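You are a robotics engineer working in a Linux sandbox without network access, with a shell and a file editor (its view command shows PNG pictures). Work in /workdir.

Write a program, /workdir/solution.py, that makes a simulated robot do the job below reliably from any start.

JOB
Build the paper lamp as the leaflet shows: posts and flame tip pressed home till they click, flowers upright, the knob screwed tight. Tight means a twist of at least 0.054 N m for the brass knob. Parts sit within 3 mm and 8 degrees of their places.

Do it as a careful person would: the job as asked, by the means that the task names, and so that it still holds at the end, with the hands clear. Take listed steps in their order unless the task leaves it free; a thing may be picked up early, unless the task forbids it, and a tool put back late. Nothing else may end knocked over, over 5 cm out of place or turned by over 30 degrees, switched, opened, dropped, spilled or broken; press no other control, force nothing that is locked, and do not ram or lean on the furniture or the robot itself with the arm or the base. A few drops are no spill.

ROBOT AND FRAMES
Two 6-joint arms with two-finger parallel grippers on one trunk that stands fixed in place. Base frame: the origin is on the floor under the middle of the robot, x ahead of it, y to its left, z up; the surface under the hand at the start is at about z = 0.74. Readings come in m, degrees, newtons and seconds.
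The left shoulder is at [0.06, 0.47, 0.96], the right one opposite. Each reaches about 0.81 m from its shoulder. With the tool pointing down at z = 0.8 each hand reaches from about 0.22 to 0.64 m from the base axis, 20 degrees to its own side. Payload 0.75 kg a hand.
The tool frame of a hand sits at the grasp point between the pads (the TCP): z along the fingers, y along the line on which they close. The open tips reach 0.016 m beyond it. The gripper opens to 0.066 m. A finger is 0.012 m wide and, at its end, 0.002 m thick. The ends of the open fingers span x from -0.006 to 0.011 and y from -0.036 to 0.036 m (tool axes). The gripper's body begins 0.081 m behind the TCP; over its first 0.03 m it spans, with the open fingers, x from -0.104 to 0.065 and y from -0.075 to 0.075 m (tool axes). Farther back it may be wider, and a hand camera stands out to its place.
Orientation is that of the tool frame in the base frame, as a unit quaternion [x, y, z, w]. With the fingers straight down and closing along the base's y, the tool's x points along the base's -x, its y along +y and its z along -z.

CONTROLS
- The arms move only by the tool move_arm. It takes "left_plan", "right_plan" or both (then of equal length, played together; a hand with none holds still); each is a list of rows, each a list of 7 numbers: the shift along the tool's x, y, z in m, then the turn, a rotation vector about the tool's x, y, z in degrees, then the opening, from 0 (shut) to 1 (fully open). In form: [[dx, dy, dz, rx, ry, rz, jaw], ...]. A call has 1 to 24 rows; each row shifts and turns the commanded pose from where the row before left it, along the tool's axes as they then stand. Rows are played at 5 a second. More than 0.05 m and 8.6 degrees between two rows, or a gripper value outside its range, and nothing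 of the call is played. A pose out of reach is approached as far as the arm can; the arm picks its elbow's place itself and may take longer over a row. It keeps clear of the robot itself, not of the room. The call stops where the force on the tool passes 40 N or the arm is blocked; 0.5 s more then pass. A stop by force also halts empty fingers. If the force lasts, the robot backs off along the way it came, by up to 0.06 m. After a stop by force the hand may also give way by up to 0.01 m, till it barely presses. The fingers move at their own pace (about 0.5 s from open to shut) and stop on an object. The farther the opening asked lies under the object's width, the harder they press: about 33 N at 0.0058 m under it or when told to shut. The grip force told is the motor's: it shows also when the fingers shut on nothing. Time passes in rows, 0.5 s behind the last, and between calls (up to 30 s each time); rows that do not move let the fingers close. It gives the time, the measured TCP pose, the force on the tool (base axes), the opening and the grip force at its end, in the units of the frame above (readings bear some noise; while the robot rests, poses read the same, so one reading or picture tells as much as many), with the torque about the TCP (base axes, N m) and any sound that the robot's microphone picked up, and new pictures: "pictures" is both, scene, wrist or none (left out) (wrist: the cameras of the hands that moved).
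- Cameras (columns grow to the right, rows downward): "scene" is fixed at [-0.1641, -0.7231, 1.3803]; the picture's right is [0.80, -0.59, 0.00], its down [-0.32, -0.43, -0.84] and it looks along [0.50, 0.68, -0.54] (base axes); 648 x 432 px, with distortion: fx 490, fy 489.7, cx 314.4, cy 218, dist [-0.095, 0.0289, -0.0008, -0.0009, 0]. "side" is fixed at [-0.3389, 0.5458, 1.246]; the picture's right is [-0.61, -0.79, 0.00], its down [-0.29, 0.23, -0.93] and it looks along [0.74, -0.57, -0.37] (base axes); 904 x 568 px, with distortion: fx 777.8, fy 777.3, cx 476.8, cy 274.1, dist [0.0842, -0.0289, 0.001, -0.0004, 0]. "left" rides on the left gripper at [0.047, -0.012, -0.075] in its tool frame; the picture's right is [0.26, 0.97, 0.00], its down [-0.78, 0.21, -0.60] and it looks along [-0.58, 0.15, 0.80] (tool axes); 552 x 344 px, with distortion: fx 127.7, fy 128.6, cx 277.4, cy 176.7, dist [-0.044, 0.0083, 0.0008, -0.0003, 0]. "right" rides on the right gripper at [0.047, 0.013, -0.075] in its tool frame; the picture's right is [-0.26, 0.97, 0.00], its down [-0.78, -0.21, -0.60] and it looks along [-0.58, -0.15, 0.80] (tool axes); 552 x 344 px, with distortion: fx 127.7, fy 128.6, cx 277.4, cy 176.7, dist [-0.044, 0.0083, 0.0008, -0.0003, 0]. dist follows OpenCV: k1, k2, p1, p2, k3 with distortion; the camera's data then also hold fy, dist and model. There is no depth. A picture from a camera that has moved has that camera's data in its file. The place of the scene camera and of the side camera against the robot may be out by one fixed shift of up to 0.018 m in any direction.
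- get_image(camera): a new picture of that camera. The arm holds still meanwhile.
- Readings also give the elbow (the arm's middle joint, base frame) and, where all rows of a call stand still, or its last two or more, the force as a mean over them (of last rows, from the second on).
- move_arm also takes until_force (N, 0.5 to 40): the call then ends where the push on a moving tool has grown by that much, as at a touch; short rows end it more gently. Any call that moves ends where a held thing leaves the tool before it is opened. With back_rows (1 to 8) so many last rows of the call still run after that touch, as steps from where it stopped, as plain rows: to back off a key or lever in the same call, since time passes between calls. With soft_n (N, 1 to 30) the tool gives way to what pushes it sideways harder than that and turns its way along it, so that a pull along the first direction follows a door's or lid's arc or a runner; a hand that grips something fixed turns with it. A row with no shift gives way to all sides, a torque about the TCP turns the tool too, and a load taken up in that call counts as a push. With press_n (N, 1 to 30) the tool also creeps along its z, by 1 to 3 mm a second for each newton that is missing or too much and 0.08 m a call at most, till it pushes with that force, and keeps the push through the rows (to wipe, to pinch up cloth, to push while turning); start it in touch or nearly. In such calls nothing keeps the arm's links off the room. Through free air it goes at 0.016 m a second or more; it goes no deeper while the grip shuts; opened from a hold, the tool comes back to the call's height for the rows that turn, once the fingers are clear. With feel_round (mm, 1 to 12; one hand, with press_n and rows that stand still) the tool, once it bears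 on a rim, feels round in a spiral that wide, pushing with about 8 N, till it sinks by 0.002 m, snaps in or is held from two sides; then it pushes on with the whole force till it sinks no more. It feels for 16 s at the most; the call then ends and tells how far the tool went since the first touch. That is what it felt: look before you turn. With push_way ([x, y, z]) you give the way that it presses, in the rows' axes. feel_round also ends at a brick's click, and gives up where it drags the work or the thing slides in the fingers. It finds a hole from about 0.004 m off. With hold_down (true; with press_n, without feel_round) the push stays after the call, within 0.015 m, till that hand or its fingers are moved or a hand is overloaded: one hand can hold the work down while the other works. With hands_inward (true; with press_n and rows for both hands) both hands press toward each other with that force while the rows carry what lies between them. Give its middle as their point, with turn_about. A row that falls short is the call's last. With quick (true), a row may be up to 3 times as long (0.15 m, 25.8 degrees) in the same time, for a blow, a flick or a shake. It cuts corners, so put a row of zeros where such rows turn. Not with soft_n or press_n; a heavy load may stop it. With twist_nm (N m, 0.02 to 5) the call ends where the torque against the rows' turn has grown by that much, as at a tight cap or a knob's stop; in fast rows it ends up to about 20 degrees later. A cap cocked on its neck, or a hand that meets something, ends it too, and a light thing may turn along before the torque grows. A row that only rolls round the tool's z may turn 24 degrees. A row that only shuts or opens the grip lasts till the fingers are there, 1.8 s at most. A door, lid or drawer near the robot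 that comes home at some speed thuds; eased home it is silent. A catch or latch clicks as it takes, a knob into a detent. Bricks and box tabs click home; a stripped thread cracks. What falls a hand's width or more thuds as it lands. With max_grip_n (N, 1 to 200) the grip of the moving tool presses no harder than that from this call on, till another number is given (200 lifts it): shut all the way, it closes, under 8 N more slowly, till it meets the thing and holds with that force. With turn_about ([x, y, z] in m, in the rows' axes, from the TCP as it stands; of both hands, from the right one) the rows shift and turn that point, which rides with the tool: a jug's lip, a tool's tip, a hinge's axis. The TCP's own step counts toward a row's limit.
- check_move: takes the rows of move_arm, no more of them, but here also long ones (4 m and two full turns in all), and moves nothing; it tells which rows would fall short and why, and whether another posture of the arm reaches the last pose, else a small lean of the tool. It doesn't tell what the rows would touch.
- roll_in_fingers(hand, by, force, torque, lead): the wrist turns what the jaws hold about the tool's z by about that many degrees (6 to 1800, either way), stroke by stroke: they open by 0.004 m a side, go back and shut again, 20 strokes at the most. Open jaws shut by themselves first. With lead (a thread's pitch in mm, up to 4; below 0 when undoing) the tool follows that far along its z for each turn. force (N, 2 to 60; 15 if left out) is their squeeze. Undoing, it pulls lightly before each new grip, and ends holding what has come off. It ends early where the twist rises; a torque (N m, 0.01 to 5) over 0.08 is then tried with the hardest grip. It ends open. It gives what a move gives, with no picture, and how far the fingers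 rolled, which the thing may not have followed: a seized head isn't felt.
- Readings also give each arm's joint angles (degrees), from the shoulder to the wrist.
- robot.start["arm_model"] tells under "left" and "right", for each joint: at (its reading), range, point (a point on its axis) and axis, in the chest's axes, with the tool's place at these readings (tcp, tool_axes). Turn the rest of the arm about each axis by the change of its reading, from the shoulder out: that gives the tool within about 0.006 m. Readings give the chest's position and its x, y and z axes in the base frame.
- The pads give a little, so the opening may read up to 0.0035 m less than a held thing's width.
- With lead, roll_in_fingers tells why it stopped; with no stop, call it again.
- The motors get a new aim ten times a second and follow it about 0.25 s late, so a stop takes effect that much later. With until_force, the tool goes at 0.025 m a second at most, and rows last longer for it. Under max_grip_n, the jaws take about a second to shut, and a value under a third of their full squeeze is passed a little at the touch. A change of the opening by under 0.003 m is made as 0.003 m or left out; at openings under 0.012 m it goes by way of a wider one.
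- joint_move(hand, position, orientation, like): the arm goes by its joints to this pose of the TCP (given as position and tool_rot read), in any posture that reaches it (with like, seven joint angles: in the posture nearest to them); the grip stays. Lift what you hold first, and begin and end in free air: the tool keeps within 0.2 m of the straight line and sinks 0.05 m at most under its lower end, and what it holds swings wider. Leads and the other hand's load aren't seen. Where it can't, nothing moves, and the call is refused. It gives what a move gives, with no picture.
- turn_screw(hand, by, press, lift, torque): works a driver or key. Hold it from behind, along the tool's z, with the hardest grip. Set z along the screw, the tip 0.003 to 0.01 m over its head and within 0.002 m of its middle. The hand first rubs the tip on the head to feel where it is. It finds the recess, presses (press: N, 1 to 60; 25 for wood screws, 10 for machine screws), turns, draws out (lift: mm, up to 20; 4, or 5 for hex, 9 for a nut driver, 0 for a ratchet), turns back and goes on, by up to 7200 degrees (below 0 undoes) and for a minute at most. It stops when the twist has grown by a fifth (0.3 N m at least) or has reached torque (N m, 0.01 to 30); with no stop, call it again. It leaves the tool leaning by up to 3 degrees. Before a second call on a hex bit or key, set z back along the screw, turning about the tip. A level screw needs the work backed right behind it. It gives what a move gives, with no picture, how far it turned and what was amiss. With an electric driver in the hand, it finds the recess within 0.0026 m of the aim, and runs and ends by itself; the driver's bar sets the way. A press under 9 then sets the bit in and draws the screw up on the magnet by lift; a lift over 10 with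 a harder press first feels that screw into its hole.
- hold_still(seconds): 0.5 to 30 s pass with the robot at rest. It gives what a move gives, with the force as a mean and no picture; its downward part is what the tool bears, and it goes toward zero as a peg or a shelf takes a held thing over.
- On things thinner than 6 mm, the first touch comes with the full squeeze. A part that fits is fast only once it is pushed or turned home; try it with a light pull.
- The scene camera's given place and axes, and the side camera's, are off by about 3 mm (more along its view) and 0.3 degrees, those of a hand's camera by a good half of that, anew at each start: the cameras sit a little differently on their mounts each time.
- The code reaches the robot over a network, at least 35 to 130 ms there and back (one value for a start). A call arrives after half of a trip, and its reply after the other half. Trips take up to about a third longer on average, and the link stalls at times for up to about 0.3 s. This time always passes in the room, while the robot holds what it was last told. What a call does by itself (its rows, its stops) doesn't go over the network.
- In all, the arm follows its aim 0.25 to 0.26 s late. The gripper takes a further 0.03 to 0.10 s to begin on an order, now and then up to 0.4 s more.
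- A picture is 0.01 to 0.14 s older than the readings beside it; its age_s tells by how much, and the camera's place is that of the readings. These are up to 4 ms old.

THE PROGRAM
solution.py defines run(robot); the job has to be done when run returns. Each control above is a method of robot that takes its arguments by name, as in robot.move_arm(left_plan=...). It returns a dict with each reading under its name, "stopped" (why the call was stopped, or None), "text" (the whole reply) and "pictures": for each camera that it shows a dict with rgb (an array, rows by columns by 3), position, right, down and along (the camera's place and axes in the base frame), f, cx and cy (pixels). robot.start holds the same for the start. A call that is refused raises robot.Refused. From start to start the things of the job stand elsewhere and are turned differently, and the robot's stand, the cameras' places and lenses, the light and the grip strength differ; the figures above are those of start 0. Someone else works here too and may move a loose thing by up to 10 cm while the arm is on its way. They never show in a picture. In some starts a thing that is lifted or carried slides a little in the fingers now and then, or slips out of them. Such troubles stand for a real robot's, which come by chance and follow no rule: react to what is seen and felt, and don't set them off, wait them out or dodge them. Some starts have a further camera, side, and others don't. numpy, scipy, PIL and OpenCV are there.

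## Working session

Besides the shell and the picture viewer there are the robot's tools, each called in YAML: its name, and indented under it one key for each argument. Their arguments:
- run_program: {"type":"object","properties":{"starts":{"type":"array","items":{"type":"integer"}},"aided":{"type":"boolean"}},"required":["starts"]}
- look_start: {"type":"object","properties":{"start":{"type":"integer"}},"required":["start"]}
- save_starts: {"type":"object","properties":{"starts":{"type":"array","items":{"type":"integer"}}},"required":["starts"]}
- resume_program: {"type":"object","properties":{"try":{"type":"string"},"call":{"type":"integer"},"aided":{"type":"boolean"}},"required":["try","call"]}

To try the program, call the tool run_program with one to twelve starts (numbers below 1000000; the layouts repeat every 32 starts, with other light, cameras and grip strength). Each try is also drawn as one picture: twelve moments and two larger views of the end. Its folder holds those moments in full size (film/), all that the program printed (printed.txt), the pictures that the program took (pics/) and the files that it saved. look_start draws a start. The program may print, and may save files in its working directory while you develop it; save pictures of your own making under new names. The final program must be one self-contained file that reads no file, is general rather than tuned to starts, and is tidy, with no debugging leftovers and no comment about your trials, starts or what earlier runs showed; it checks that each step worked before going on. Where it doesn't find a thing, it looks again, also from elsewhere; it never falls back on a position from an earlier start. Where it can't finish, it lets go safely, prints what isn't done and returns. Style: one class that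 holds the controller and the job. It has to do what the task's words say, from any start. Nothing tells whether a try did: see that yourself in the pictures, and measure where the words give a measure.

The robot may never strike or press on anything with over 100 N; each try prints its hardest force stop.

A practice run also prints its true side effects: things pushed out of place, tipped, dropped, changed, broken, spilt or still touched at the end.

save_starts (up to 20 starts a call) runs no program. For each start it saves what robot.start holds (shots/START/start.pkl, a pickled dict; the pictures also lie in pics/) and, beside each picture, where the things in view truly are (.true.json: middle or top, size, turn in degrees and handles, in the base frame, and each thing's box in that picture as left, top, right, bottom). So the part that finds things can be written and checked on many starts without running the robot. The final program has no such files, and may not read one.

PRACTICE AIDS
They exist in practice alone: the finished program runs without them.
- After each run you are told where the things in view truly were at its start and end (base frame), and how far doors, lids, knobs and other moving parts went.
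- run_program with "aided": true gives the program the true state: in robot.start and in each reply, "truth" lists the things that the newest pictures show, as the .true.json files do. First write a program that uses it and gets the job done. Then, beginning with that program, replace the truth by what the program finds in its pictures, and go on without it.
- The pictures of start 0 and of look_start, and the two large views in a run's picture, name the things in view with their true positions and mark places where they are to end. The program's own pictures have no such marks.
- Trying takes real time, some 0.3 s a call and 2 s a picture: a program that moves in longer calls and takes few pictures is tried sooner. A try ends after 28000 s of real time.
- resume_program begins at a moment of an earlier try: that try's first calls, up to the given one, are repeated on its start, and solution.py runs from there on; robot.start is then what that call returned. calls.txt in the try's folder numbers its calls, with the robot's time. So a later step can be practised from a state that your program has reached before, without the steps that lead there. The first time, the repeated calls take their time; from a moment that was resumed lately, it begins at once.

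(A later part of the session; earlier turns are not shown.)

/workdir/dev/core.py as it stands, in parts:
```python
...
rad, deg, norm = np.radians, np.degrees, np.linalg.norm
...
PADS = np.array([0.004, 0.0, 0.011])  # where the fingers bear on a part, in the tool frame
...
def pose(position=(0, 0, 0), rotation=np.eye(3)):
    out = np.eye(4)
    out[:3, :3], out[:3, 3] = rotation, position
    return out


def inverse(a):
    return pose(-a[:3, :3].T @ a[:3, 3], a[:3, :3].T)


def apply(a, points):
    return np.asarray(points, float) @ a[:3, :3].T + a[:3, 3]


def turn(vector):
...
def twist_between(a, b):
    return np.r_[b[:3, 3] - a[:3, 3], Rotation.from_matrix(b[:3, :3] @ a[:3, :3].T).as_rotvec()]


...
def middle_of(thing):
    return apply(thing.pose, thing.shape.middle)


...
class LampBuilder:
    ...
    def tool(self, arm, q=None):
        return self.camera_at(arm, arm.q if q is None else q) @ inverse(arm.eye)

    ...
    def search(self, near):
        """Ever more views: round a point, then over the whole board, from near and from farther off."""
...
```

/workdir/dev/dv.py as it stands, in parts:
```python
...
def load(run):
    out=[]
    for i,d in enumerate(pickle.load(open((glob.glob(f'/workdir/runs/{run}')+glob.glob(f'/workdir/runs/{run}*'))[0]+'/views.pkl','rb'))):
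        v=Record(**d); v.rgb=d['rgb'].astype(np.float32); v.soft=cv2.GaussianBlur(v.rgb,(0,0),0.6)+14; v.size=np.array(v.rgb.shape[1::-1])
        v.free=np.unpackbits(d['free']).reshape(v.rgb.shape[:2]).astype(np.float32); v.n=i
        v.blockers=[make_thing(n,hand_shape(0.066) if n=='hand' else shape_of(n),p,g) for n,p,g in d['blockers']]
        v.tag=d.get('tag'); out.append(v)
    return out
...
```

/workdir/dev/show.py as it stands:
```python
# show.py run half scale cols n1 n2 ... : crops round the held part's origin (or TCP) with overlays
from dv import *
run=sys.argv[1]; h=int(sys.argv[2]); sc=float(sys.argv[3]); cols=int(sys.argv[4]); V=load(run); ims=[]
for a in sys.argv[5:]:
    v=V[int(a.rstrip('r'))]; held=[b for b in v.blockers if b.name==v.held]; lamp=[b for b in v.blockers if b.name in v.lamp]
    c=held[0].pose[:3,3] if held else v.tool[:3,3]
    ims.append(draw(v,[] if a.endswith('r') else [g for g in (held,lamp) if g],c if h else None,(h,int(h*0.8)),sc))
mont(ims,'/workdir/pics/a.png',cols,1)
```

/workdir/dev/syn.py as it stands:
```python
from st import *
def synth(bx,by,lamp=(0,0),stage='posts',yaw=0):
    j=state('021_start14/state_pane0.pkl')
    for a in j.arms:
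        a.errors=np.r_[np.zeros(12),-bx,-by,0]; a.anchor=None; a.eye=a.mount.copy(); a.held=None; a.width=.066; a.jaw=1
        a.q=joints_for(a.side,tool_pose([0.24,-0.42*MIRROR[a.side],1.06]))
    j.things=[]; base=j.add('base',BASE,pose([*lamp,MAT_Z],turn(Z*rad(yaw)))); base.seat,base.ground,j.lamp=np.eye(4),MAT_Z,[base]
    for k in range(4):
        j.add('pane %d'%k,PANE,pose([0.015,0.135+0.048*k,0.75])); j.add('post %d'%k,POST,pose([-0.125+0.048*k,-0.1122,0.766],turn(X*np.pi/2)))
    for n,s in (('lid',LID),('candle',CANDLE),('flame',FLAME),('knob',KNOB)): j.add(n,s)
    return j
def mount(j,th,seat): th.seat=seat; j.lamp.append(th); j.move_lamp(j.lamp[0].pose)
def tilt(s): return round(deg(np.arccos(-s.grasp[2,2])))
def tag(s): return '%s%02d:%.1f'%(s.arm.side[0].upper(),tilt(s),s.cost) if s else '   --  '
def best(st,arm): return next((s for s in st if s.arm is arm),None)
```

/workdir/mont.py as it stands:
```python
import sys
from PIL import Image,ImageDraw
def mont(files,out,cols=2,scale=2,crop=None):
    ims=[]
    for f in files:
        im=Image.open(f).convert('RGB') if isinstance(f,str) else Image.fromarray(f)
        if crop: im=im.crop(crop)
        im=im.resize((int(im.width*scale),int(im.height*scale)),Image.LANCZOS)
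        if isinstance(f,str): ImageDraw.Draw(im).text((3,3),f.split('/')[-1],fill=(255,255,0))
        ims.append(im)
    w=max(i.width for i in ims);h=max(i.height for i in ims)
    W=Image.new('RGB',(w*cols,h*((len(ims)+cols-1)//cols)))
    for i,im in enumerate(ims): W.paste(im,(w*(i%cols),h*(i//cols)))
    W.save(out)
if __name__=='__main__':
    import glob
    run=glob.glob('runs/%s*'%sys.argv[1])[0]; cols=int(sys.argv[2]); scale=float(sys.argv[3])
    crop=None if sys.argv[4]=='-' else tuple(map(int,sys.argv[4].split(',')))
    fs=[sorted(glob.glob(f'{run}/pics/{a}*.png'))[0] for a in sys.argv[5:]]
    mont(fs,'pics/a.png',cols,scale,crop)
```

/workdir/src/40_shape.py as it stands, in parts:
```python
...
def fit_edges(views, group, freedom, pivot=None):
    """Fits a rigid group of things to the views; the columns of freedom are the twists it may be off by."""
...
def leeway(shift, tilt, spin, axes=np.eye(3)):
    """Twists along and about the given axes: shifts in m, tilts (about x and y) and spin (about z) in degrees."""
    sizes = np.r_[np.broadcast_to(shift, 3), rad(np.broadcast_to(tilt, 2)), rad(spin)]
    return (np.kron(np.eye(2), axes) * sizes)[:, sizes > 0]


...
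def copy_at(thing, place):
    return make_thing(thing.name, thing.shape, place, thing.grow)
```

View /workdir/pics/a.png

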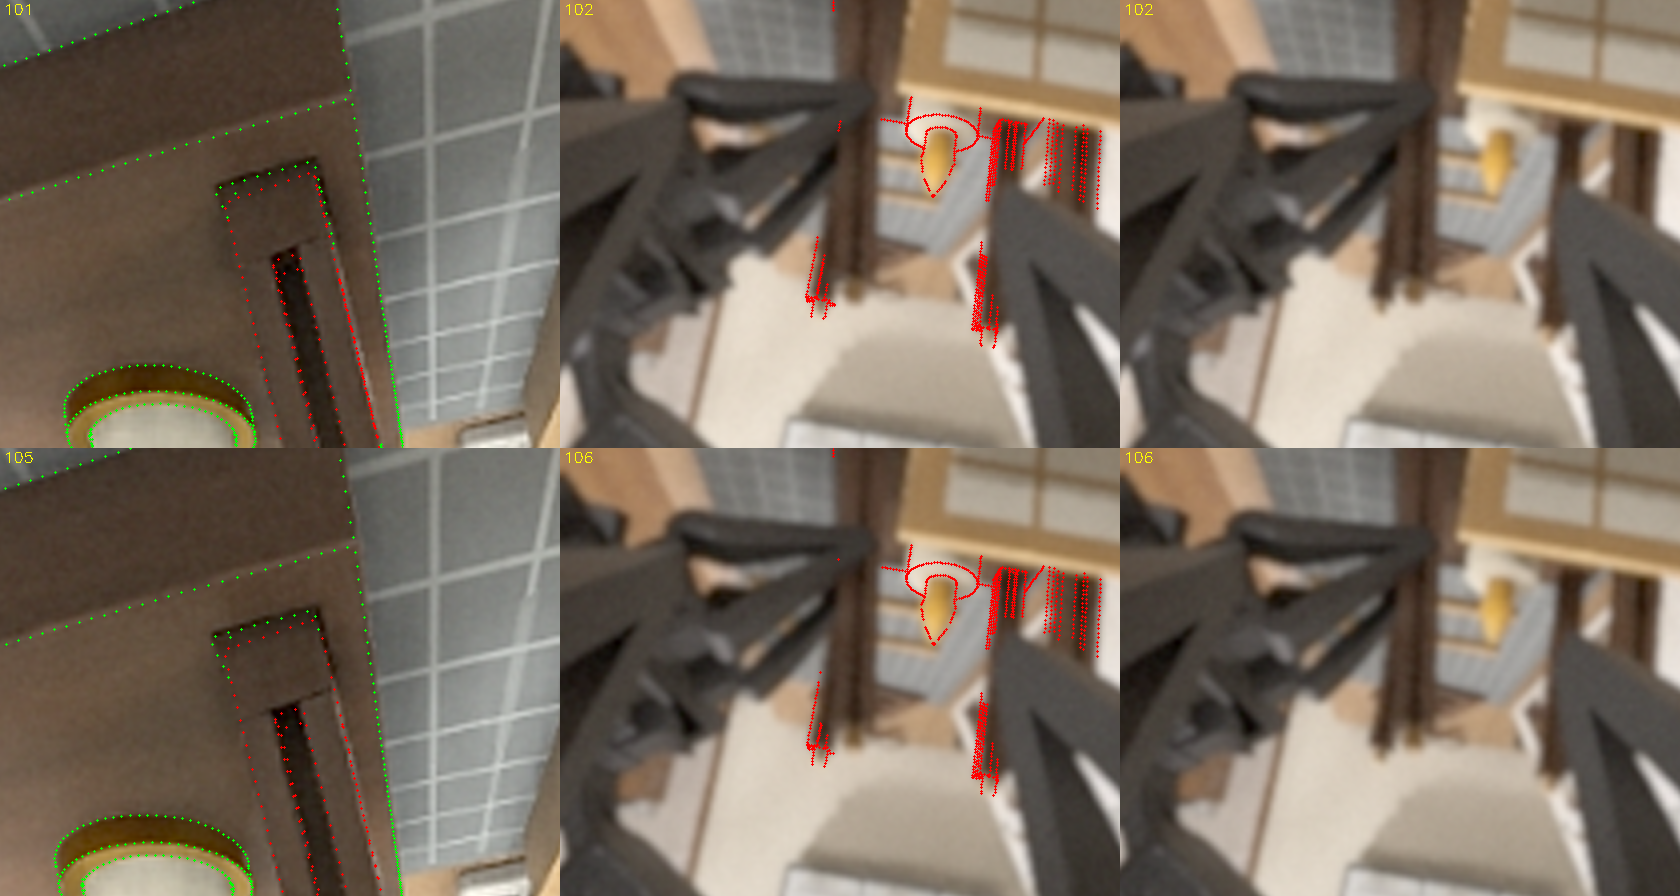

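```bash
cd /workdir/dev && cat dv.py && cat t_watch.py | head -40; python3 show.py 033_start36 0 2 2 102 102r 101 101r
```

```text
import pickle,numpy as np,sys,glob,json,time
sys.path.insert(0,'/workdir/dev');sys.path.insert(0,'/workdir')
from core import *
import core
from mont import mont
np.set_printoptions(precision=2,suppress=True,linewidth=200,floatmode='fixed',sign=' ')
def mmdeg(t): return np.r_[t[:3]*1000,deg(t[3:])]
def shape_of(n):
    n=n.rstrip('0123456789 ').split()[-1].upper()
    return getattr(core,n,None)
def load(run):
    out=[]
    for i,d in enumerate(pickle.load(open((glob.glob(f'/workdir/runs/{run}')+glob.glob(f'/workdir/runs/{run}*'))[0]+'/views.pkl','rb'))):
        v=Record(**d); v.rgb=d['rgb'].astype(np.float32); v.soft=cv2.GaussianBlur(v.rgb,(0,0),0.6)+14; v.size=np.array(v.rgb.shape[1::-1])
        v.free=np.unpackbits(d['free']).reshape(v.rgb.shape[:2]).astype(np.float32); v.n=i
        v.blockers=[make_thing(n,hand_shape(0.066) if n=='hand' else shape_of(n),p,g) for n,p,g in d['blockers']]
        v.tag=d.get('tag'); out.append(v)
    return out
def draw(v,groups=(),centre=None,half=(70,50),scale=4,mask=False,gamma=0.7):
    """crop around 3D centre, overlay edges"""
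    c=v.size/2 if centre is None else project(v,np.array(centre,float)); 
    if centre is None: half=(v.size[0]//2,v.size[1]//2)
    o=np.round(c-half).astype(int)
    M=np.array([[scale,0,(0.5-o[0])*scale-.5],[0,scale,(0.5-o[1])*scale-.5]],float)
    src=255*(v.rgb/255)**gamma
    if mask: src=src*(0.6+0.4*v.free[...,None])+(1-v.free[...,None])*[0,0,60]
    im=cv2.warpAffine(src,M,(int(2*half[0]*scale),int(2*half[1]*scale)),flags=cv2.INTER_CUBIC).clip(0,255).astype(np.uint8)
    for g,col in zip(groups,[(255,0,0),(0,255,0),(0,255,255),(255,0,255)]*5):
        P=visible_edges(v,g)[0] if isinstance(g,list) else g
        for p in project(v,P)@M[:,:2].T+M[:,2]: cv2.circle(im,tuple(np.round(p).astype(int)),1 if scale>=4 else 0,col,-1)
    cv2.putText(im,str(v.n),(3,14),0,0.5,(255,255,0))
    return im
from syn import *
import time
for (bx,by,lamp) in [(.42,0,(0,0)),(.42,.05,(0,0)),(.42,-.1,(0,0)),(.47,.05,(0,0)),(.47,-.05,(0,0)),(.47,-.15,(0,0)),(.47,0,(0,0)),(.57,-.1,(-.086,-.033)),(.57,-.1,(-.086,.033)),(.57,.05,(-.086,-.033)),(.52,-.05,(-.086,0.033)),(.52,.05,(-.045,0))]:
    j=synth(bx,by,lamp)
    mount(j,j.named('candle')[0],SEATS['candle'][0]); mount(j,j.named('flame')[0],SEATS['flame'][0])
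    for p,s in zip(j.named('post'),SEATS['post']): mount(j,p,s)
    out=[]
    for p,s in zip(j.named('pane'),SEATS['pane']):
        sts=j.at_seat(p,s)
        for st in filter(None,[best(sts,j.left),best(sts,j.right)]):
            if st.cost>sts[0].cost+0.8: continue
            a=st.arm; w=j.other(a); q0=a.q; rest=p.pose
            a.q=st.path[0]; a.held=p; a.grip=inverse(st.grasp); a.width=.003; j.carry_along(a)
            place=j.lamp[0].pose@s; pt=apply(place,Z*0.142); t=time.time()
            q=next(j.viewpoints(w,pt,0.12,(),place[:3,1]),None)
            if q is None: out.append(tag(st)+' NONE')
            else:
                e=j.camera_at(w,q)[:3,3]; m=middle_of(p)
                out.append(tag(st)+' d%.2f a%.2f m%.2f'%(norm(pt-e),abs(unit(pt-e)@place[:3,1]),abs(unit(m-e)@place[:3,1])))
            a.q=q0; a.held=None; a.width=.066; p.pose=rest
        out.append('|'); mount(j,p,s)
    print(bx+lamp[0],by+lamp[1],*out,round(time.time()-t,2),flush=True)
```

View /workdir/pics/a.png

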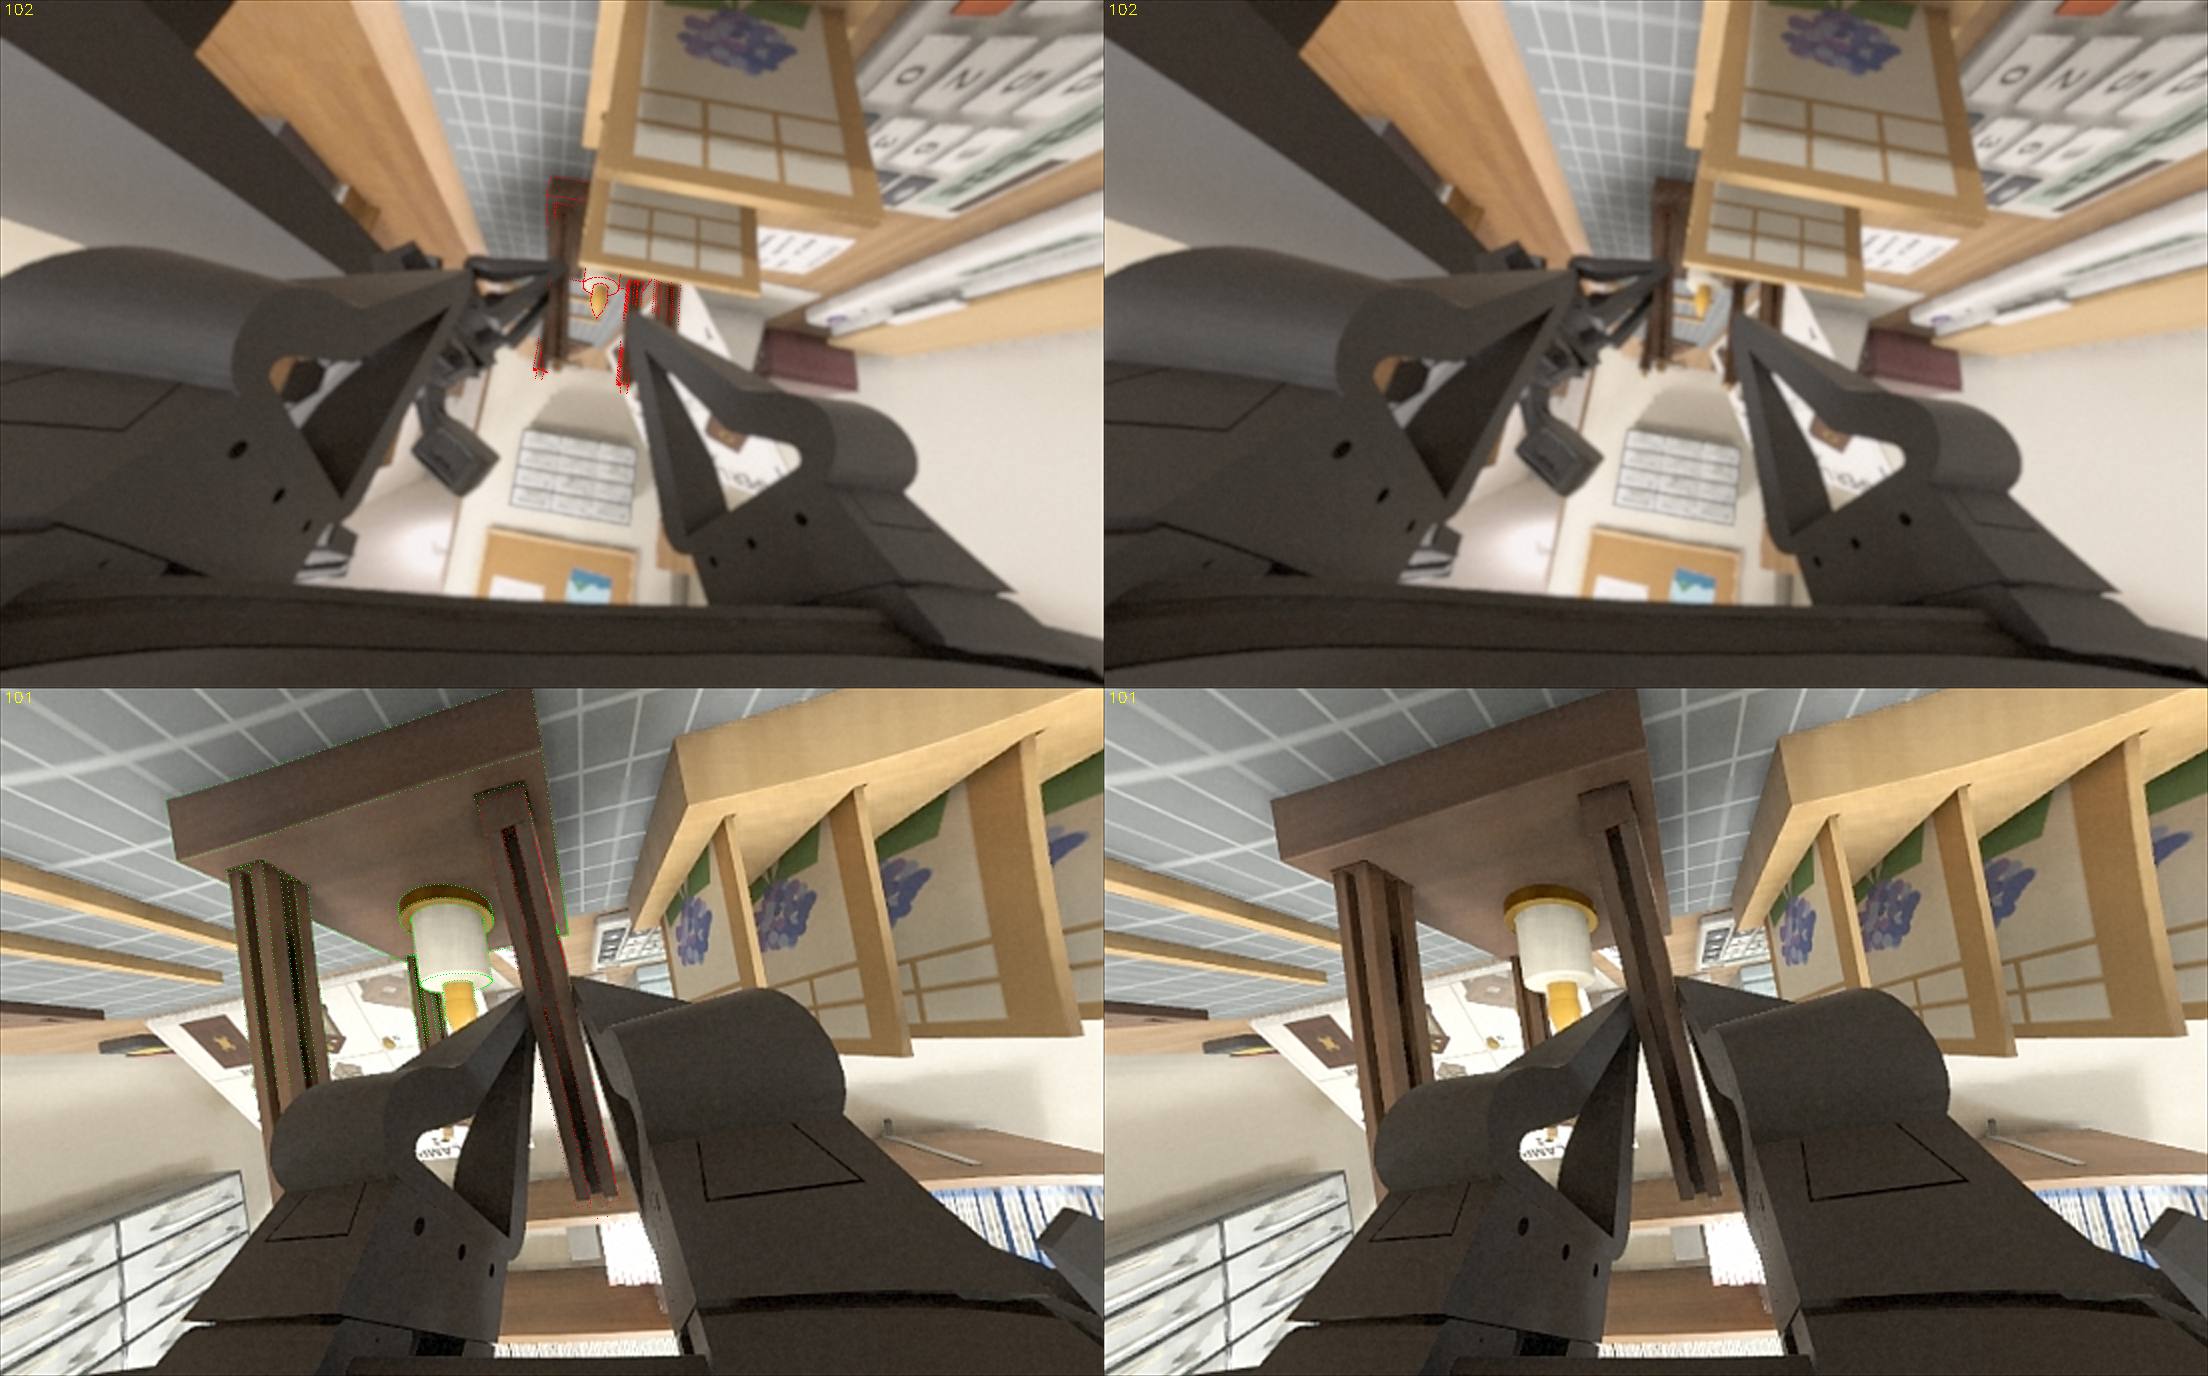

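```bash
cd /workdir && cat > /tmp/ps.py <<'EOF'
import glob,re,sys
import numpy as np
for run in sorted(sum([glob.glob('runs/%s_*'%a) for a in sys.argv[1:]],[])):
    try: L=open(run+'/log.txt').read().split('\n')
    except: continue
    cur=None; out=[]
    for l in L:
        m=re.search(r'route (\S+)',l)
        if m:
            cur=m.group(1)
            if cur=='post': out.append([]); 
        if cur!='post': continue
        m=re.search(r'\] +(lower|slide|in) \[([^\]]*)\]',l)
        if m:
            v=[float(x) for x in m.group(2).split()]
            if m.group(1)=='slide': 
                if out[-1] and out[-1][-1][0]=='s': out[-1][-1]=('s',v)
                else: out[-1].append(('s',v))
            elif m.group(1)=='lower': out[-1].append(('l',v))
            else: out[-1].append(('i',v))
        if 'TROUBLE' in l: out[-1].append(('T',None))
    s=[]
    for o in out:
        t=[]
        for k,(a,v) in enumerate(o):
            if a=='s': t.append('%.1f'%v[2])
            elif a=='T': t.append('T')
            elif a=='i' : t.append('IN' if o[k-1][0]=='s' else 'in')
        s.append(' '.join(t))
    print(run[5:],' | '.join(s))
EOF
python3 /tmp/ps.py 031 032 033; sed -n 95,215p src/60_arm.py
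```

```text
031_start0 9.9 IN | 9.4 IN | 9.9 10.5 9.7 IN | 10.7 10.5 12.2 11.5 9.8 IN
031_start10 9.5 IN | 8.0 IN | 9.3 IN | 10.8 11.7 13.6 14.4 11.8 10.8 12.1 T 9.4 IN
031_start16 9.8 8.6 IN | 9.6 IN | 8.2 IN | 9.2 IN
031_start17 in | 9.8 IN | 9.9 IN | 8.6 IN
031_start2 8.5 IN | 8.7 IN | 9.9 IN | 8.7 IN
031_start5 8.6 IN | 9.3 IN | 9.2 IN | 8.5 IN
031_start6 8.3 IN | 10.9 11.6 9.6 10.6 10.1 IN | 9.2 IN | 9.6 9.3 in
031_start9 8.9 IN | 9.3 IN | 8.5 IN | 9.7 IN
032_start11 9.1 IN | 7.8 IN | 9.4 IN | 9.3 IN
032_start12 8.4 IN | 8.1 IN | 9.4 IN | 9.2 IN
032_start13 8.5 IN | in | 9.7 8.6 IN | in
032_start14 9.6 IN | 8.9 IN | 9.5 IN | 12.3 14.0 11.5 T 10.7 10.6 10.1 9.6 10.9 10.2 14.2 14.3 T 11.5 11.9 14.7 10.5 9.4 IN
032_start15 8.4 IN | 7.8 IN | 8.9 IN | 9.6 IN
032_start18 
032_start8 9.3 IN | 10.1 15.0 10.6 10.0 IN | 9.0 IN | 9.3 10.7 10.0 12.1 11.3 11.0 11.2 10.9 12.7 12.1 14.1 T 12.2 10.8 9.7 10.3 IN
032_start9 
033_start18 9.7 9.0 IN | 9.8 IN | 9.6 IN | 9.2 IN
033_start33 8.2 IN | 9.5 IN | 9.9 IN | 9.6 9.8 10.6 11.3 11.4 9.8 11.2 11.2 10.9 11.1 11.6 T 12.3 10.5 11.3 9.8 9.8 IN
033_start35 9.8 IN | 9.7 IN | 9.2 IN | 9.6 10.8 10.2 IN
033_start36 9.3 IN | 9.9 8.9 IN | 10.7 11.5 11.6 10.2 9.9 9.7 IN | 15.2 10.0 10.6 11.6 11.8 9.9 9.8 11.1 13.9 T 9.8
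033_start39 9.5 IN | 8.9 IN | 9.1 IN | 9.6 IN
033_start41 
033_start51 8.0 IN | 8.7 IN | 9.7 IN | 8.6 IN
033_start9 
    def take_readings(self, reply):
        self.reply = reply
        for arm in self.arms:
            read = pose(reply[arm.side + "_position"], Rotation.from_quat(reply[arm.side + "_tool_rot"]).as_matrix())
            arm.q = joints_near(arm.side, rad(np.delete(reply[arm.side + "_joint angles"], 2)), read, (1e4, 1e3))
            arm.width, arm.squeeze = reply[arm.side + "_width"], reply[arm.side + "_finger_force"]
            self.carry_along(arm)
        self.listen(reply)

    def carry_along(self, arm):
        if arm.held is not None:
            arm.held.pose = self.tool(arm) @ arm.grip

    # Motion: joint paths with the friction's dead band added, sent as rows.

    @staticmethod
    def lose_command(arm):
        """The robot has set the commanded pose itself: it lies somewhere near the readings."""
        arm.aim = arm.q + dead_band(arm.side, arm.q)[0]
        slope = jacobian(arm.side, arm.q, SHOULDER[arm.side])
        arm.doubt = slope @ slope.T * rad(1.0) ** 2 + np.eye(6) * 1e-5

    @staticmethod
    def track_command(arm, way, moved):
        """Corrects the commanded pose as it is kept here, from where a free move came to rest."""
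        middle, half = dead_band(arm.side, arm.q)
        miss = arm.q + middle + way * moved * half - arm.aim
        slope = np.linalg.pinv(jacobian(arm.side, arm.q, SHOULDER[arm.side]))
        at_tool = np.linalg.pinv(jacobian(arm.side, arm.q))
        noise = at_tool @ MODEL_SCATTER @ at_tool.T + np.diag(np.where(moved, rad(0.06), 3 * half) ** 2)
        arm.doubt = arm.doubt + np.diag([3e-8] * 3 + [1e-7] * 3)
        if miss @ np.linalg.solve(slope @ arm.doubt @ slope.T + noise, miss) > 40:
            arm.doubt = arm.doubt + np.diag([4e-6] * 3 + [2e-5] * 3)
        gain = arm.doubt @ slope.T @ np.linalg.inv(slope @ arm.doubt @ slope.T + noise)
        arm.aim, arm.doubt = arm.aim + slope @ gain @ miss, arm.doubt - gain @ slope @ arm.doubt

    def send(self, arm, aims, opening=None, **options):
        """Plays commanded joint angles, at least a row for each."""
        arm.jaw = arm.jaw if opening is None else float(np.clip(opening / FULL_OPENING, 0, 1))
        rows, last, path = [], chain(arm.side, arm.aim)[0], []
        for begin, end in zip([arm.aim, *aims], aims):
            rates = np.array([jacobian(arm.side, q) @ (end - begin) for q in np.linspace(begin, end, 4)])
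            count = int(max(norm(rates[:, :3], axis=1).max() / 0.044, deg(norm(rates[:, 3:], axis=1).max()) / 7.6)) + 1
            for q in np.linspace(begin, end, count + 1)[1:]:
                here = chain(arm.side, q)[0]
                step, last = twist_between(np.eye(4), inverse(last) @ here), here
                rows.append([*map(float, step[:3]), *map(float, deg(step[3:])), arm.jaw])
                path.append(q)
        for first in range(0, len(rows), 24):
            plan = {arm.side + "_plan": rows[first:first + 24]}
            if len(rows) > 5 and "fall short" in self.robot.check_move(**plan)["text"]:
                raise Unreachable("the %s arm would fall short" % arm.side)
            self.take_readings(self.robot.move_arm(**plan, **options))
            arm.aim = path[first:first + 24][-1]
            if self.reply["stopped"] or "out of reach" in self.reply["text"]:
                self.lose_command(arm)
                raise Stuck("the %s arm stopped: %s" % (arm.side, self.reply["stopped"] or "out of reach"))
            if self.emptied(arm):
                raise Stuck("the %s has slipped out of the fingers" % arm.held.name)

    @staticmethod
    def emptied(arm):
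        return arm.held is not None and arm.width < 0.4 * arm.gauge

    def follow(self, arm, path, opening=None, push=None, free=True, **options):
        """Moves through joint readings, leading each joint by its friction; push adds a force (N) at the TCP."""
        aims, last, way, travel = [], arm.q, np.zeros(6), np.zeros(6)
        for q in path:
            moving = np.abs(q - last) > rad(0.05)
            travel = np.where(moving, np.where(np.sign(q - last) == way, travel, 0) + np.abs(q - last), travel)
            way, last = np.where(moving, np.sign(q - last), way), np.where(moving, q, last)
            middle, half = dead_band(arm.side, q)
            aims.append(q + middle + way * half)
            if push is not None:
                torque = jacobian(arm.side, q)[:3].T @ push
                aims[-1] += torque / STIFFNESS + (way == 0) * np.clip(torque / STIFFNESS, -half, half)
        self.send(arm, aims, opening, **options)
        if free and push is None:
            self.track_command(arm, way, travel > rad(0.3))

    def creep(self, arm, tools, free=True):
        """Follows near tool poses closely: each joint first backs up, so that its friction lies on a known side."""
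        path = self.through(arm, tools)
        way, (middle, half) = np.where(path[-1] < path[0], -1, 1), dead_band(arm.side, path[0])
        self.send(arm, [path[0] + middle - way * (half + rad(0.25))] * 3 + [q + middle + way * half for q in path])
        if free:
            self.track_command(arm, way, np.full(6, True))

    def through(self, arm, tools):
        path = [self.solve(arm, tool) for tool in tools]
        if any(q is None for q in path):
            raise Stuck("a pose is out of reach")
        return path

    def easy_path(self, arm, tools):
        """Joint readings for all of these tool poses, or None where one is at the end of the arm's reach."""
        path = []
        for tool in tools:
            path.append(self.solve(arm, tool))
            if path[-1] is None or self.comfort(path[-1]) < 2:
                return None
        return path

    def line(self, arm, goal, step=0.02):
        """Joint readings along the straight line to a tool pose."""
        start = self.tool(arm)
        twist = twist_between(start, goal)
        count = int(max(norm(twist[:3]), norm(twist[3:]) * 0.2) / step) + 1
        return self.through(arm, [twisted(start, twist * k / count) for k in range(1, count + 1)])

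    def glide(self, arm, goal, step=0.02, **options):
        self.follow(arm, self.line(arm, goal, step), **options)

    def settle(self, arm, goal, tolerance=0.001, tries=4, point=(0, 0, 0)):
        """Moves until the readings put a point of the tool frame within the tolerance of its goal."""
        for _ in range(tries):
            if norm(apply(self.tool(arm), point) - apply(goal, point)) < tolerance:
                return
            self.glide(arm, goal)

    def set_opening(self, arm, opening, **options):
```

```bash
cd /workdir/dev && python3 show.py 033_start36 26 9 4 99 101 105 117 99r 101r 105r 117r
```

```text
(no output)
```

View /workdir/pics/a.png

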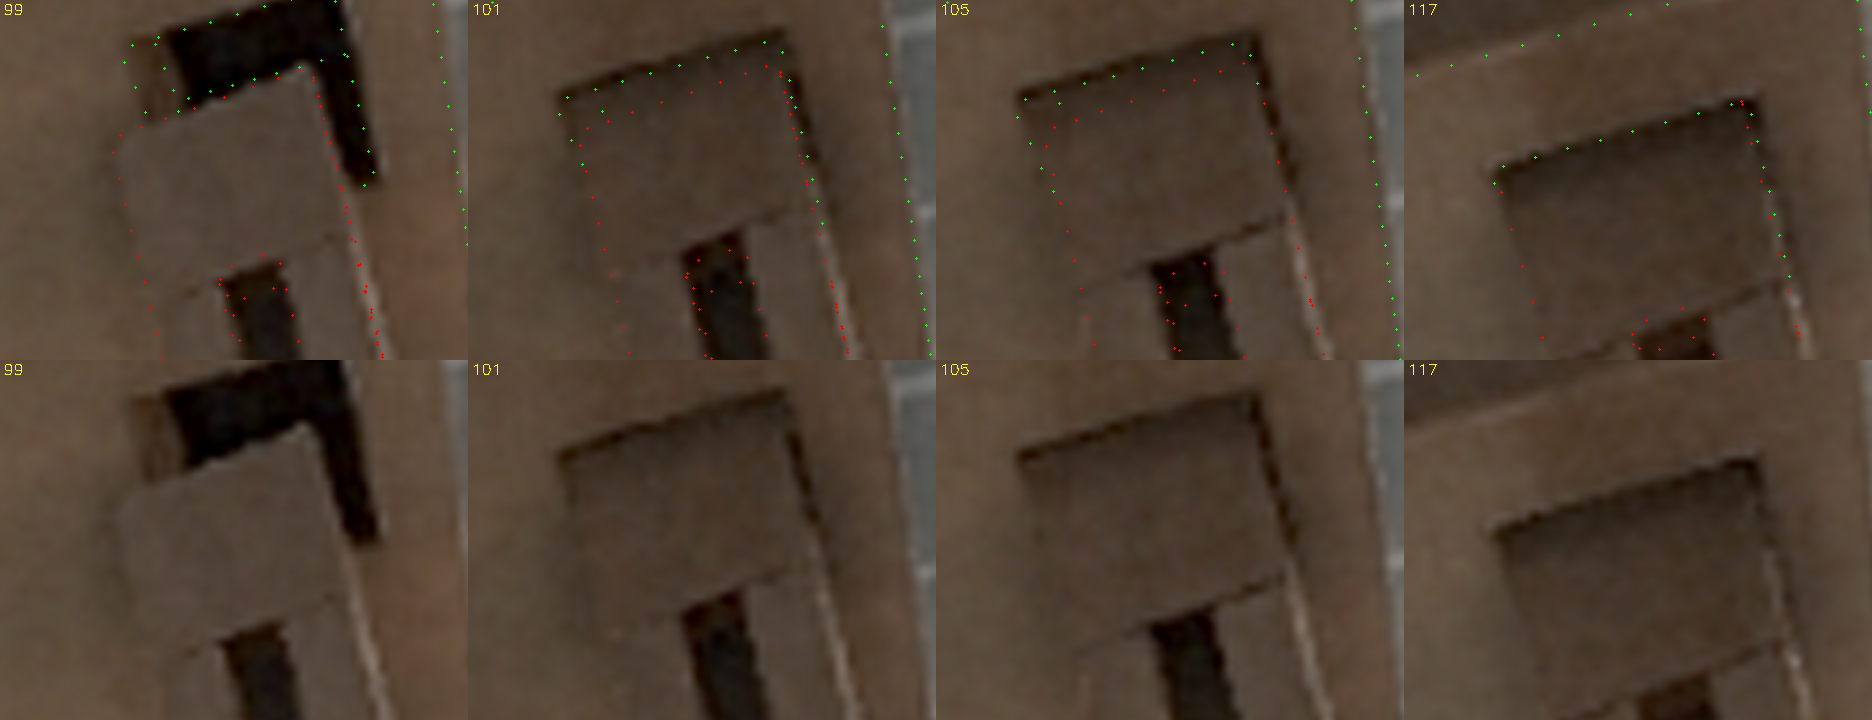

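```bash
cd /workdir/dev && cat > t_sl.py <<'EOF'
from dv import *
import re
core.note=lambda *a:None
for run,ns in [('033_start36',(94,96,98,100,102)),]:
    V=load(run)
    for n in ns:
        v,o=V[n],V[n-1]; held=[b for b in v.blockers if b.name==o.held][0]; tool=o.tool
        lamp=[b for b in v.blockers if b.name in v.lamp]
        f=fit_edges([v],lamp,leeway(0.001,0.2,0.2),held.pose[:3,3]); v.pose=inverse(f.motion)@v.pose
        pads,freedom=apply(tool,PADS),leeway((0.003,0,0.003),(0,3),0,tool[:3,:3])
        print(n,'dist',norm(v.pose[:3,3]-middle_of(held)))
        for swing in (0,5,-5,10,-10,20,-20):
            guess=tool@pose(PADS,turn(Y*rad(swing)))@pose(-PADS)@o.grip
            f=fit_edges([v],[copy_at(held,guess)],freedom,pads)
            print('  ',swing,round(f.quality,2),f.count,(twist_between(np.eye(4),inverse(tool@o.grip)@f.pose)*[1e3,0,1e3,0,57.3,0])[::2])
EOF
python3 t_sl.py; sed -n '/^def fit_edges/,/^def /p' ../src/40_shape.py
```

```text
94 dist 0.21690160786120613
   0 0.59 300 [-6.73  1.28  3.89]
   5 0.58 298 [-6.90  1.30  4.01]
   -5 0.59 300 [-6.67  1.24  3.83]
   10 0.63 351 [ 3.13 -0.09  1.10]
   -10 0.41 225 [11.47  0.50 -6.81]
   20 0.3 108 [-15.49   2.11  13.01]
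   -20 0.34 174 [ 20.09   2.50 -14.61]
96 dist 0.2185153478912596
   0 0.61 227 [ 5.87  0.40 -2.74]
   5 0.53 162 [ 0.89 -0.23 -0.25]
   -5 0.59 183 [ 5.84  0.40 -2.71]
   10 0.39 114 [-7.52  0.27  5.08]
   -10 0.67 326 [ 6.22  0.38 -2.92]
   20 0.33 133 [-15.70   2.72  12.83]
   -20 0.27 113 [ 26.24   2.94 -18.29]
98 dist 0.2134366347264175
   0 0.65 198 [ 3.55 -0.88 -1.40]
   5 0.64 198 [ 3.36 -0.91 -1.29]
   -5 0.65 198 [ 3.67 -1.07 -1.46]
   10 0.55 191 [-2.57 -0.68  1.73]
   -10 0.64 196 [ 3.82 -0.97 -1.55]
   20 0.35 149 [-13.22   3.12  12.32]
   -20 0.3 124 [ 26.01   3.70 -18.47]
100 dist 0.2161970873855427
   0 0.64 202 [ 0.22  0.14  0.17]
   5 0.51 180 [-4.93 -0.31  2.49]
   -5 0.53 183 [-3.06 -0.39  1.65]
   10 0.5 178 [-5.23 -0.05  2.64]
   -10 0.64 203 [ 0.91 -0.12 -0.19]
   20 0.38 159 [-17.10   1.40   9.93]
   -20 0.3 134 [ 27.29   1.39 -18.39]
102 dist 0.21885970556291418
   0 0.66 196 [-4.72  0.44  3.41]
   5 0.46 138 [ 2.24 -0.19 -1.75]
   -5 0.47 156 [ 9.05  1.10 -4.80]
   10 0.62 251 [-7.39  1.45  4.77]
   -10 0.37 181 [11.99  1.54 -7.50]
   20 0.43 195 [-13.39  -0.33  11.77]
   -20 0.35 151 [ 26.47   5.33 -19.17]
def fit_edges(views, group, freedom, pivot=None):
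    """Fits a rigid group of things to the views; the columns of freedom are the twists it may be off by."""
    pivot = group[0].pose[:3, 3] if pivot is None else pivot

    def motion(amount):
        return twisted(pose(pivot), freedom @ amount) @ pose(-pivot)

    def gather(amount, reach):
        moved = [copy_at(thing, motion(amount) @ thing.pose) for thing in group]
        edges = [vars(edge_profiles(view, *visible_edges(view, moved), pivot, reach)) for view in views]
        edges = Record(**{key: np.concatenate([each[key] for each in edges]) for key in edges[0]})
        return edges, edges.slope @ freedom

    amount = np.zeros(freedom.shape[1])
    failed = Record(motion=np.eye(4), pose=group[0].pose, quality=0.0, count=0, amount=amount, sigma=amount + 1, bloom=0)
    edges, slope = gather(amount, 1)
    if len(slope) < 8:
        return failed
    reach = min(np.ceil(2.5 * np.percentile(norm(slope, axis=1), 90)) + 2, 24)
    amount = best_shift(*gather(amount, reach))
    for width, scale in ((1.5, 1.0), (1.0, 0.6), (0.8, 0.45)):
        edges, slope = gather(amount, 3)
        if len(slope) < 8:
            return failed
        offset, score, brighter = nearest_edges(edges, width)
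        slope = np.c_[slope, BLOOM * brighter]
        step = np.zeros(slope.shape[1])
        for _ in range(4):
            trust = 2 * edges.weight * score ** 2 / (1 + ((offset - slope @ step) / scale) ** 2) ** 2
            information = slope.T @ (slope * trust[:, None]) + np.eye(len(step))
            step = np.linalg.solve(information, slope.T @ (trust * offset) - np.r_[amount, 0])
        amount = amount + step[:-1]
    matched = (np.abs(offset - slope @ step) < 0.8) & (score > 0.25)
    return Record(motion=motion(amount), pose=motion(amount) @ group[0].pose, amount=amount,
                  quality=float(edges.weight @ matched / edges.weight.sum()), count=int(matched.sum()),
                  sigma=np.sqrt(np.diag(np.linalg.inv(information)))[:-1], bloom=step[-1] * BLOOM)


def leeway(shift, tilt, spin, axes=np.eye(3)):
```

```bash
cd /workdir/dev && cat > t_sl.py <<'EOF'
from dv import *
import re
core.note=lambda *a:None
for run in sys.argv[1:]:
    V=load(run); print(run); shown=0
    for n in range(1,len(V)):
        v,o=V[n],V[n-1]
        if not(o.held and o.held.startswith('post') and v.side!=o.side and v.call==o.call+1 and len(v.lamp)==6): continue
        shown+=1
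        if shown>6: break
        held=[b for b in v.blockers if b.name==o.held][0]; tool=o.tool
        lamp=[b for b in v.blockers if b.name in v.lamp]
        f=fit_edges([v],lamp,leeway(0.001,0.2,0.2),held.pose[:3,3]); v.pose=inverse(f.motion)@v.pose
        pads,freedom=apply(tool,PADS),leeway((0.003,0,0.003),(0,3),0,tool[:3,:3])
        small=leeway((0.0004, 0.0003, 0.0004), (0.4, 0.6), 0.4, tool[:3, :3])
        k=fit_edges([o],[copy_at(held,tool@o.grip)],small,pads); k2=fit_edges([v],[copy_at(held,tool@o.grip)],small,pads)
        s='%d d%.2f kept own %.2f/%d w %.2f/%d |'%(n,norm(v.pose[:3,3]-middle_of(held)),k.quality,k.count,k2.quality,k2.count)
        for swing in (0,10,-10):
            guess=tool@pose(PADS,turn(Y*rad(swing)))@pose(-PADS)@o.grip
            f=fit_edges([v],[copy_at(held,guess)],freedom,pads)
            g=fit_edges([o],[copy_at(held,f.pose)],small,pads)
            t=(twist_between(np.eye(4),inverse(tool@o.grip)@f.pose)*[1e3,0,1e3,0,57.3,0])[::2]
            s+=' w %.2f/%d own %.2f/%d (%.1f %.1f %.1f) |'%(f.quality,f.count,g.quality,g.count,*t)
        print(s)
EOF
python3 t_sl.py 033_start36 033_start33 032_start14 032_start8 031_start10 033_start39
```

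```text
033_start36
94 d0.22 kept own 0.88/433 w 0.39/193 | w 0.59/300 own 0.81/393 (-6.7 1.3 3.9) | w 0.63/351 own 0.88/438 (3.1 -0.1 1.1) | w 0.41/225 own 0.80/392 (11.5 0.5 -6.8) |
96 d0.22 kept own 0.84/410 w 0.49/150 | w 0.61/227 own 0.82/404 (5.9 0.4 -2.7) | w 0.39/114 own 0.78/382 (-7.5 0.3 5.1) | w 0.67/326 own 0.82/403 (6.2 0.4 -2.9) |
98 d0.21 kept own 0.82/380 w 0.55/158 | w 0.65/198 own 0.83/389 (3.5 -0.9 -1.4) | w 0.55/191 own 0.84/392 (-2.6 -0.7 1.7) | w 0.64/196 own 0.84/391 (3.8 -1.0 -1.5) |
100 d0.22 kept own 0.84/398 w 0.64/200 | w 0.64/202 own 0.84/397 (0.2 0.1 0.2) | w 0.50/178 own 0.78/367 (-5.2 -0.0 2.6) | w 0.64/203 own 0.83/389 (0.9 -0.1 -0.2) |
102 d0.22 kept own 0.86/400 w 0.37/126 | w 0.66/196 own 0.89/410 (-4.7 0.4 3.4) | w 0.62/251 own 0.88/405 (-7.4 1.4 4.8) | w 0.37/181 own 0.68/310 (12.0 1.5 -7.5) |
104 d0.22 kept own 0.91/391 w 0.68/218 | w 0.69/220 own 0.89/386 (-0.5 0.8 0.3) | w 0.68/214 own 0.91/436 (-1.3 0.8 0.7) | w 0.65/214 own 0.91/430 (-0.1 -0.6 0.0) |
033_start33
67 d0.17 kept own 0.80/392 w 0.79/421 | w 0.77/416 own 0.83/406 (0.6 -0.3 -0.0) | w 0.78/421 own 0.83/406 (0.5 -0.3 0.1) | w 0.52/286 own 0.85/420 (7.6 -0.5 -3.0) |
69 d0.17 kept own 0.83/411 w 0.78/414 | w 0.78/424 own 0.84/413 (0.2 -0.6 -0.1) | w 0.78/423 own 0.83/408 (0.0 -0.5 -0.0) | w 0.79/427 own 0.84/412 (0.3 -0.5 -0.2) |
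71 d0.17 kept own 0.94/423 w 0.87/449 | w 0.86/446 own 0.93/421 (-0.6 -0.2 0.6) | w 0.86/444 own 0.94/425 (-0.7 -0.1 0.6) | w 0.87/452 own 0.94/424 (-0.5 -0.1 0.5) |
73 d0.17 kept own 0.88/427 w 0.73/391 | w 0.72/392 own 0.88/422 (-0.3 -0.6 0.2) | w 0.73/394 own 0.88/421 (-0.5 -0.6 0.3) | w 0.73/400 own 0.88/421 (-0.1 -0.7 0.1) |
75 d0.17 kept own 0.94/382 w 0.91/462 | w 0.89/391 own 0.93/378 (-2.2 -0.1 1.8) | w 0.88/382 own 0.92/374 (-2.3 -0.1 1.9) | w 0.89/395 own 0.94/380 (-2.1 -0.1 1.8) |
77 d0.17 kept own 0.95/423 w 0.72/384 | w 0.75/408 own 0.95/423 (0.7 -0.6 -0.5) | w 0.72/387 own 0.95/420 (0.5 -0.5 -0.4) | w 0.77/417 own 0.95/421 (0.9 -0.7 -0.7) |
032_start14
63 d0.22 kept own 0.86/426 w 0.80/415 | w 0.83/433 own 0.86/426 (-0.8 0.5 0.2) | w 0.84/436 own 0.86/425 (-0.9 0.6 0.3) | w 0.67/369 own 0.89/443 (5.4 0.2 -2.4) |
65 d0.22 kept own 0.89/443 w 0.85/263 | w 0.85/264 own 0.88/440 (0.4 -0.4 -0.1) | w 0.85/263 own 0.88/439 (0.2 -0.5 -0.0) | w 0.53/289 own 0.77/382 (14.4 1.0 -8.5) |
67 d0.22 kept own 0.76/359 w 0.49/177 | w 0.59/230 own 0.76/364 (4.9 0.3 -1.4) | w 0.82/356 own 0.85/399 (-7.7 0.1 5.7) | w 0.53/239 own 0.61/292 (12.0 2.4 -8.8) |
69 d0.22 kept own 0.91/432 w 0.89/288 | w 0.87/281 own 0.91/432 (0.2 -0.5 0.2) | w 0.75/223 own 0.87/411 (-2.3 -0.7 1.3) | w 0.51/283 own 0.68/324 (14.2 -0.6 -8.2) |
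71 d0.22 kept own 0.74/320 w 0.55/211 | w 0.84/262 own 0.86/373 (-6.6 1.5 4.7) | w 0.83/255 own 0.83/331 (-7.2 -1.5 4.9) | w 0.58/277 own 0.68/294 (6.8 0.8 -4.8) |
73 d0.22 kept own 0.70/229 w 0.66/326 | w 0.92/483 own 0.84/336 (6.4 1.4 -3.1) | w 0.53/194 own 0.69/221 (-6.5 0.4 4.2) | w 0.92/480 own 0.82/299 (6.5 1.1 -3.1) |
032_start8
73 d0.21 kept own 0.89/436 w 0.82/439 | w 0.64/360 own 0.89/439 (5.6 0.4 -2.0) | w 0.83/450 own 0.88/431 (-0.7 0.6 0.6) | w 0.62/350 own 0.89/439 (5.9 0.5 -2.2) |
75 d0.22 kept own 0.91/446 w 0.80/411 | w 0.77/400 own 0.88/435 (0.1 -0.6 -0.1) | w 0.84/430 own 0.90/444 (-1.0 -0.7 0.4) | w 0.49/264 own 0.69/341 (15.1 0.5 -9.1) |
77 d0.22 kept own 0.88/407 w 0.86/269 | w 0.86/265 own 0.88/407 (-1.4 1.1 1.0) | w 0.87/269 own 0.88/405 (-1.5 1.0 1.1) | w 0.50/244 own 0.76/355 (12.2 2.8 -7.1) |
79 d0.22 kept own 0.89/437 w 0.79/416 | w 0.77/406 own 0.90/443 (1.1 -0.2 -0.7) | w 0.80/420 own 0.90/443 (0.7 -0.2 -0.6) | w 0.54/289 own 0.71/351 (15.9 1.0 -9.6) |
81 d0.22 kept own 0.85/310 w 0.82/253 | w 0.85/307 own 0.86/346 (-2.4 -0.3 1.9) | w 0.85/312 own 0.86/348 (-2.5 0.3 2.0) | w 0.51/261 own 0.67/242 (11.2 3.1 -6.9) |
83 d0.22 kept own 0.88/428 w 0.88/483 | w 0.90/496 own 0.86/422 (1.1 -0.7 -0.7) | w 0.86/449 own 0.88/430 (0.7 -0.7 -0.6) | w 0.49/261 own 0.75/371 (14.9 -0.2 -9.1) |
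031_start10
72 d0.19 kept own 0.74/293 w 0.81/266 | w 0.81/266 own 0.73/291 (-0.3 -0.7 0.2) | w 0.52/189 own 0.66/263 (-19.2 2.1 9.3) | w 0.57/171 own 0.71/282 (1.7 -0.7 -3.3) |
74 d0.19 kept own 0.81/320 w 0.79/274 | w 0.78/270 own 0.82/325 (-0.4 0.3 0.2) | w 0.46/169 own 0.61/239 (-18.0 1.7 9.6) | w 0.66/206 own 0.76/302 (1.2 0.3 -2.8) |
76 d0.19 kept own 0.85/328 w 0.75/261 | w 0.71/254 own 0.90/349 (-3.0 0.9 2.7) | w 0.72/259 own 0.90/352 (-3.1 1.0 2.8) | w 0.60/191 own 0.84/323 (-1.2 0.2 -0.4) |
78 d0.19 kept own 0.87/340 w 0.71/263 | w 0.71/260 own 0.87/344 (1.6 -1.0 -1.2) | w 0.47/184 own 0.65/253 (-16.1 0.6 8.4) | w 0.72/266 own 0.87/343 (1.7 -1.0 -1.3) |
80 d0.19 kept own 0.85/329 w 0.76/278 | w 0.75/277 own 0.88/344 (-3.0 0.2 2.3) | w 0.75/277 own 0.88/343 (-3.0 0.1 2.4) | w 0.76/279 own 0.87/338 (-2.9 0.2 2.3) |
82 d0.19 kept own 0.83/327 w 0.68/260 | w 0.68/261 own 0.85/332 (0.4 -0.2 -0.3) | w 0.43/166 own 0.69/207 (-17.3 1.4 9.2) | w 0.69/264 own 0.85/331 (0.5 -0.2 -0.3) |
033_start39
62 d0.21 kept own 0.91/456 w 0.68/356 | w 0.67/345 own 0.92/456 (-1.5 0.5 0.8) | w 0.67/344 own 0.93/459 (-1.6 0.6 0.9) | w 0.49/273 own 0.82/408 (8.8 -0.2 -5.9) |
64 d0.22 kept own 0.89/443 w 0.79/245 | w 0.79/247 own 0.88/437 (-0.2 0.2 0.0) | w 0.79/248 own 0.88/436 (-0.6 0.2 0.2) | w 0.45/255 own 0.71/357 (13.5 1.0 -8.3) |
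66 d0.22 kept own 0.88/419 w 0.84/287 | w 0.83/284 own 0.89/421 (-1.1 -0.1 0.8) | w 0.85/292 own 0.89/424 (-1.4 -0.2 1.0) | w 0.55/300 own 0.79/378 (12.3 -1.2 -7.3) |
```

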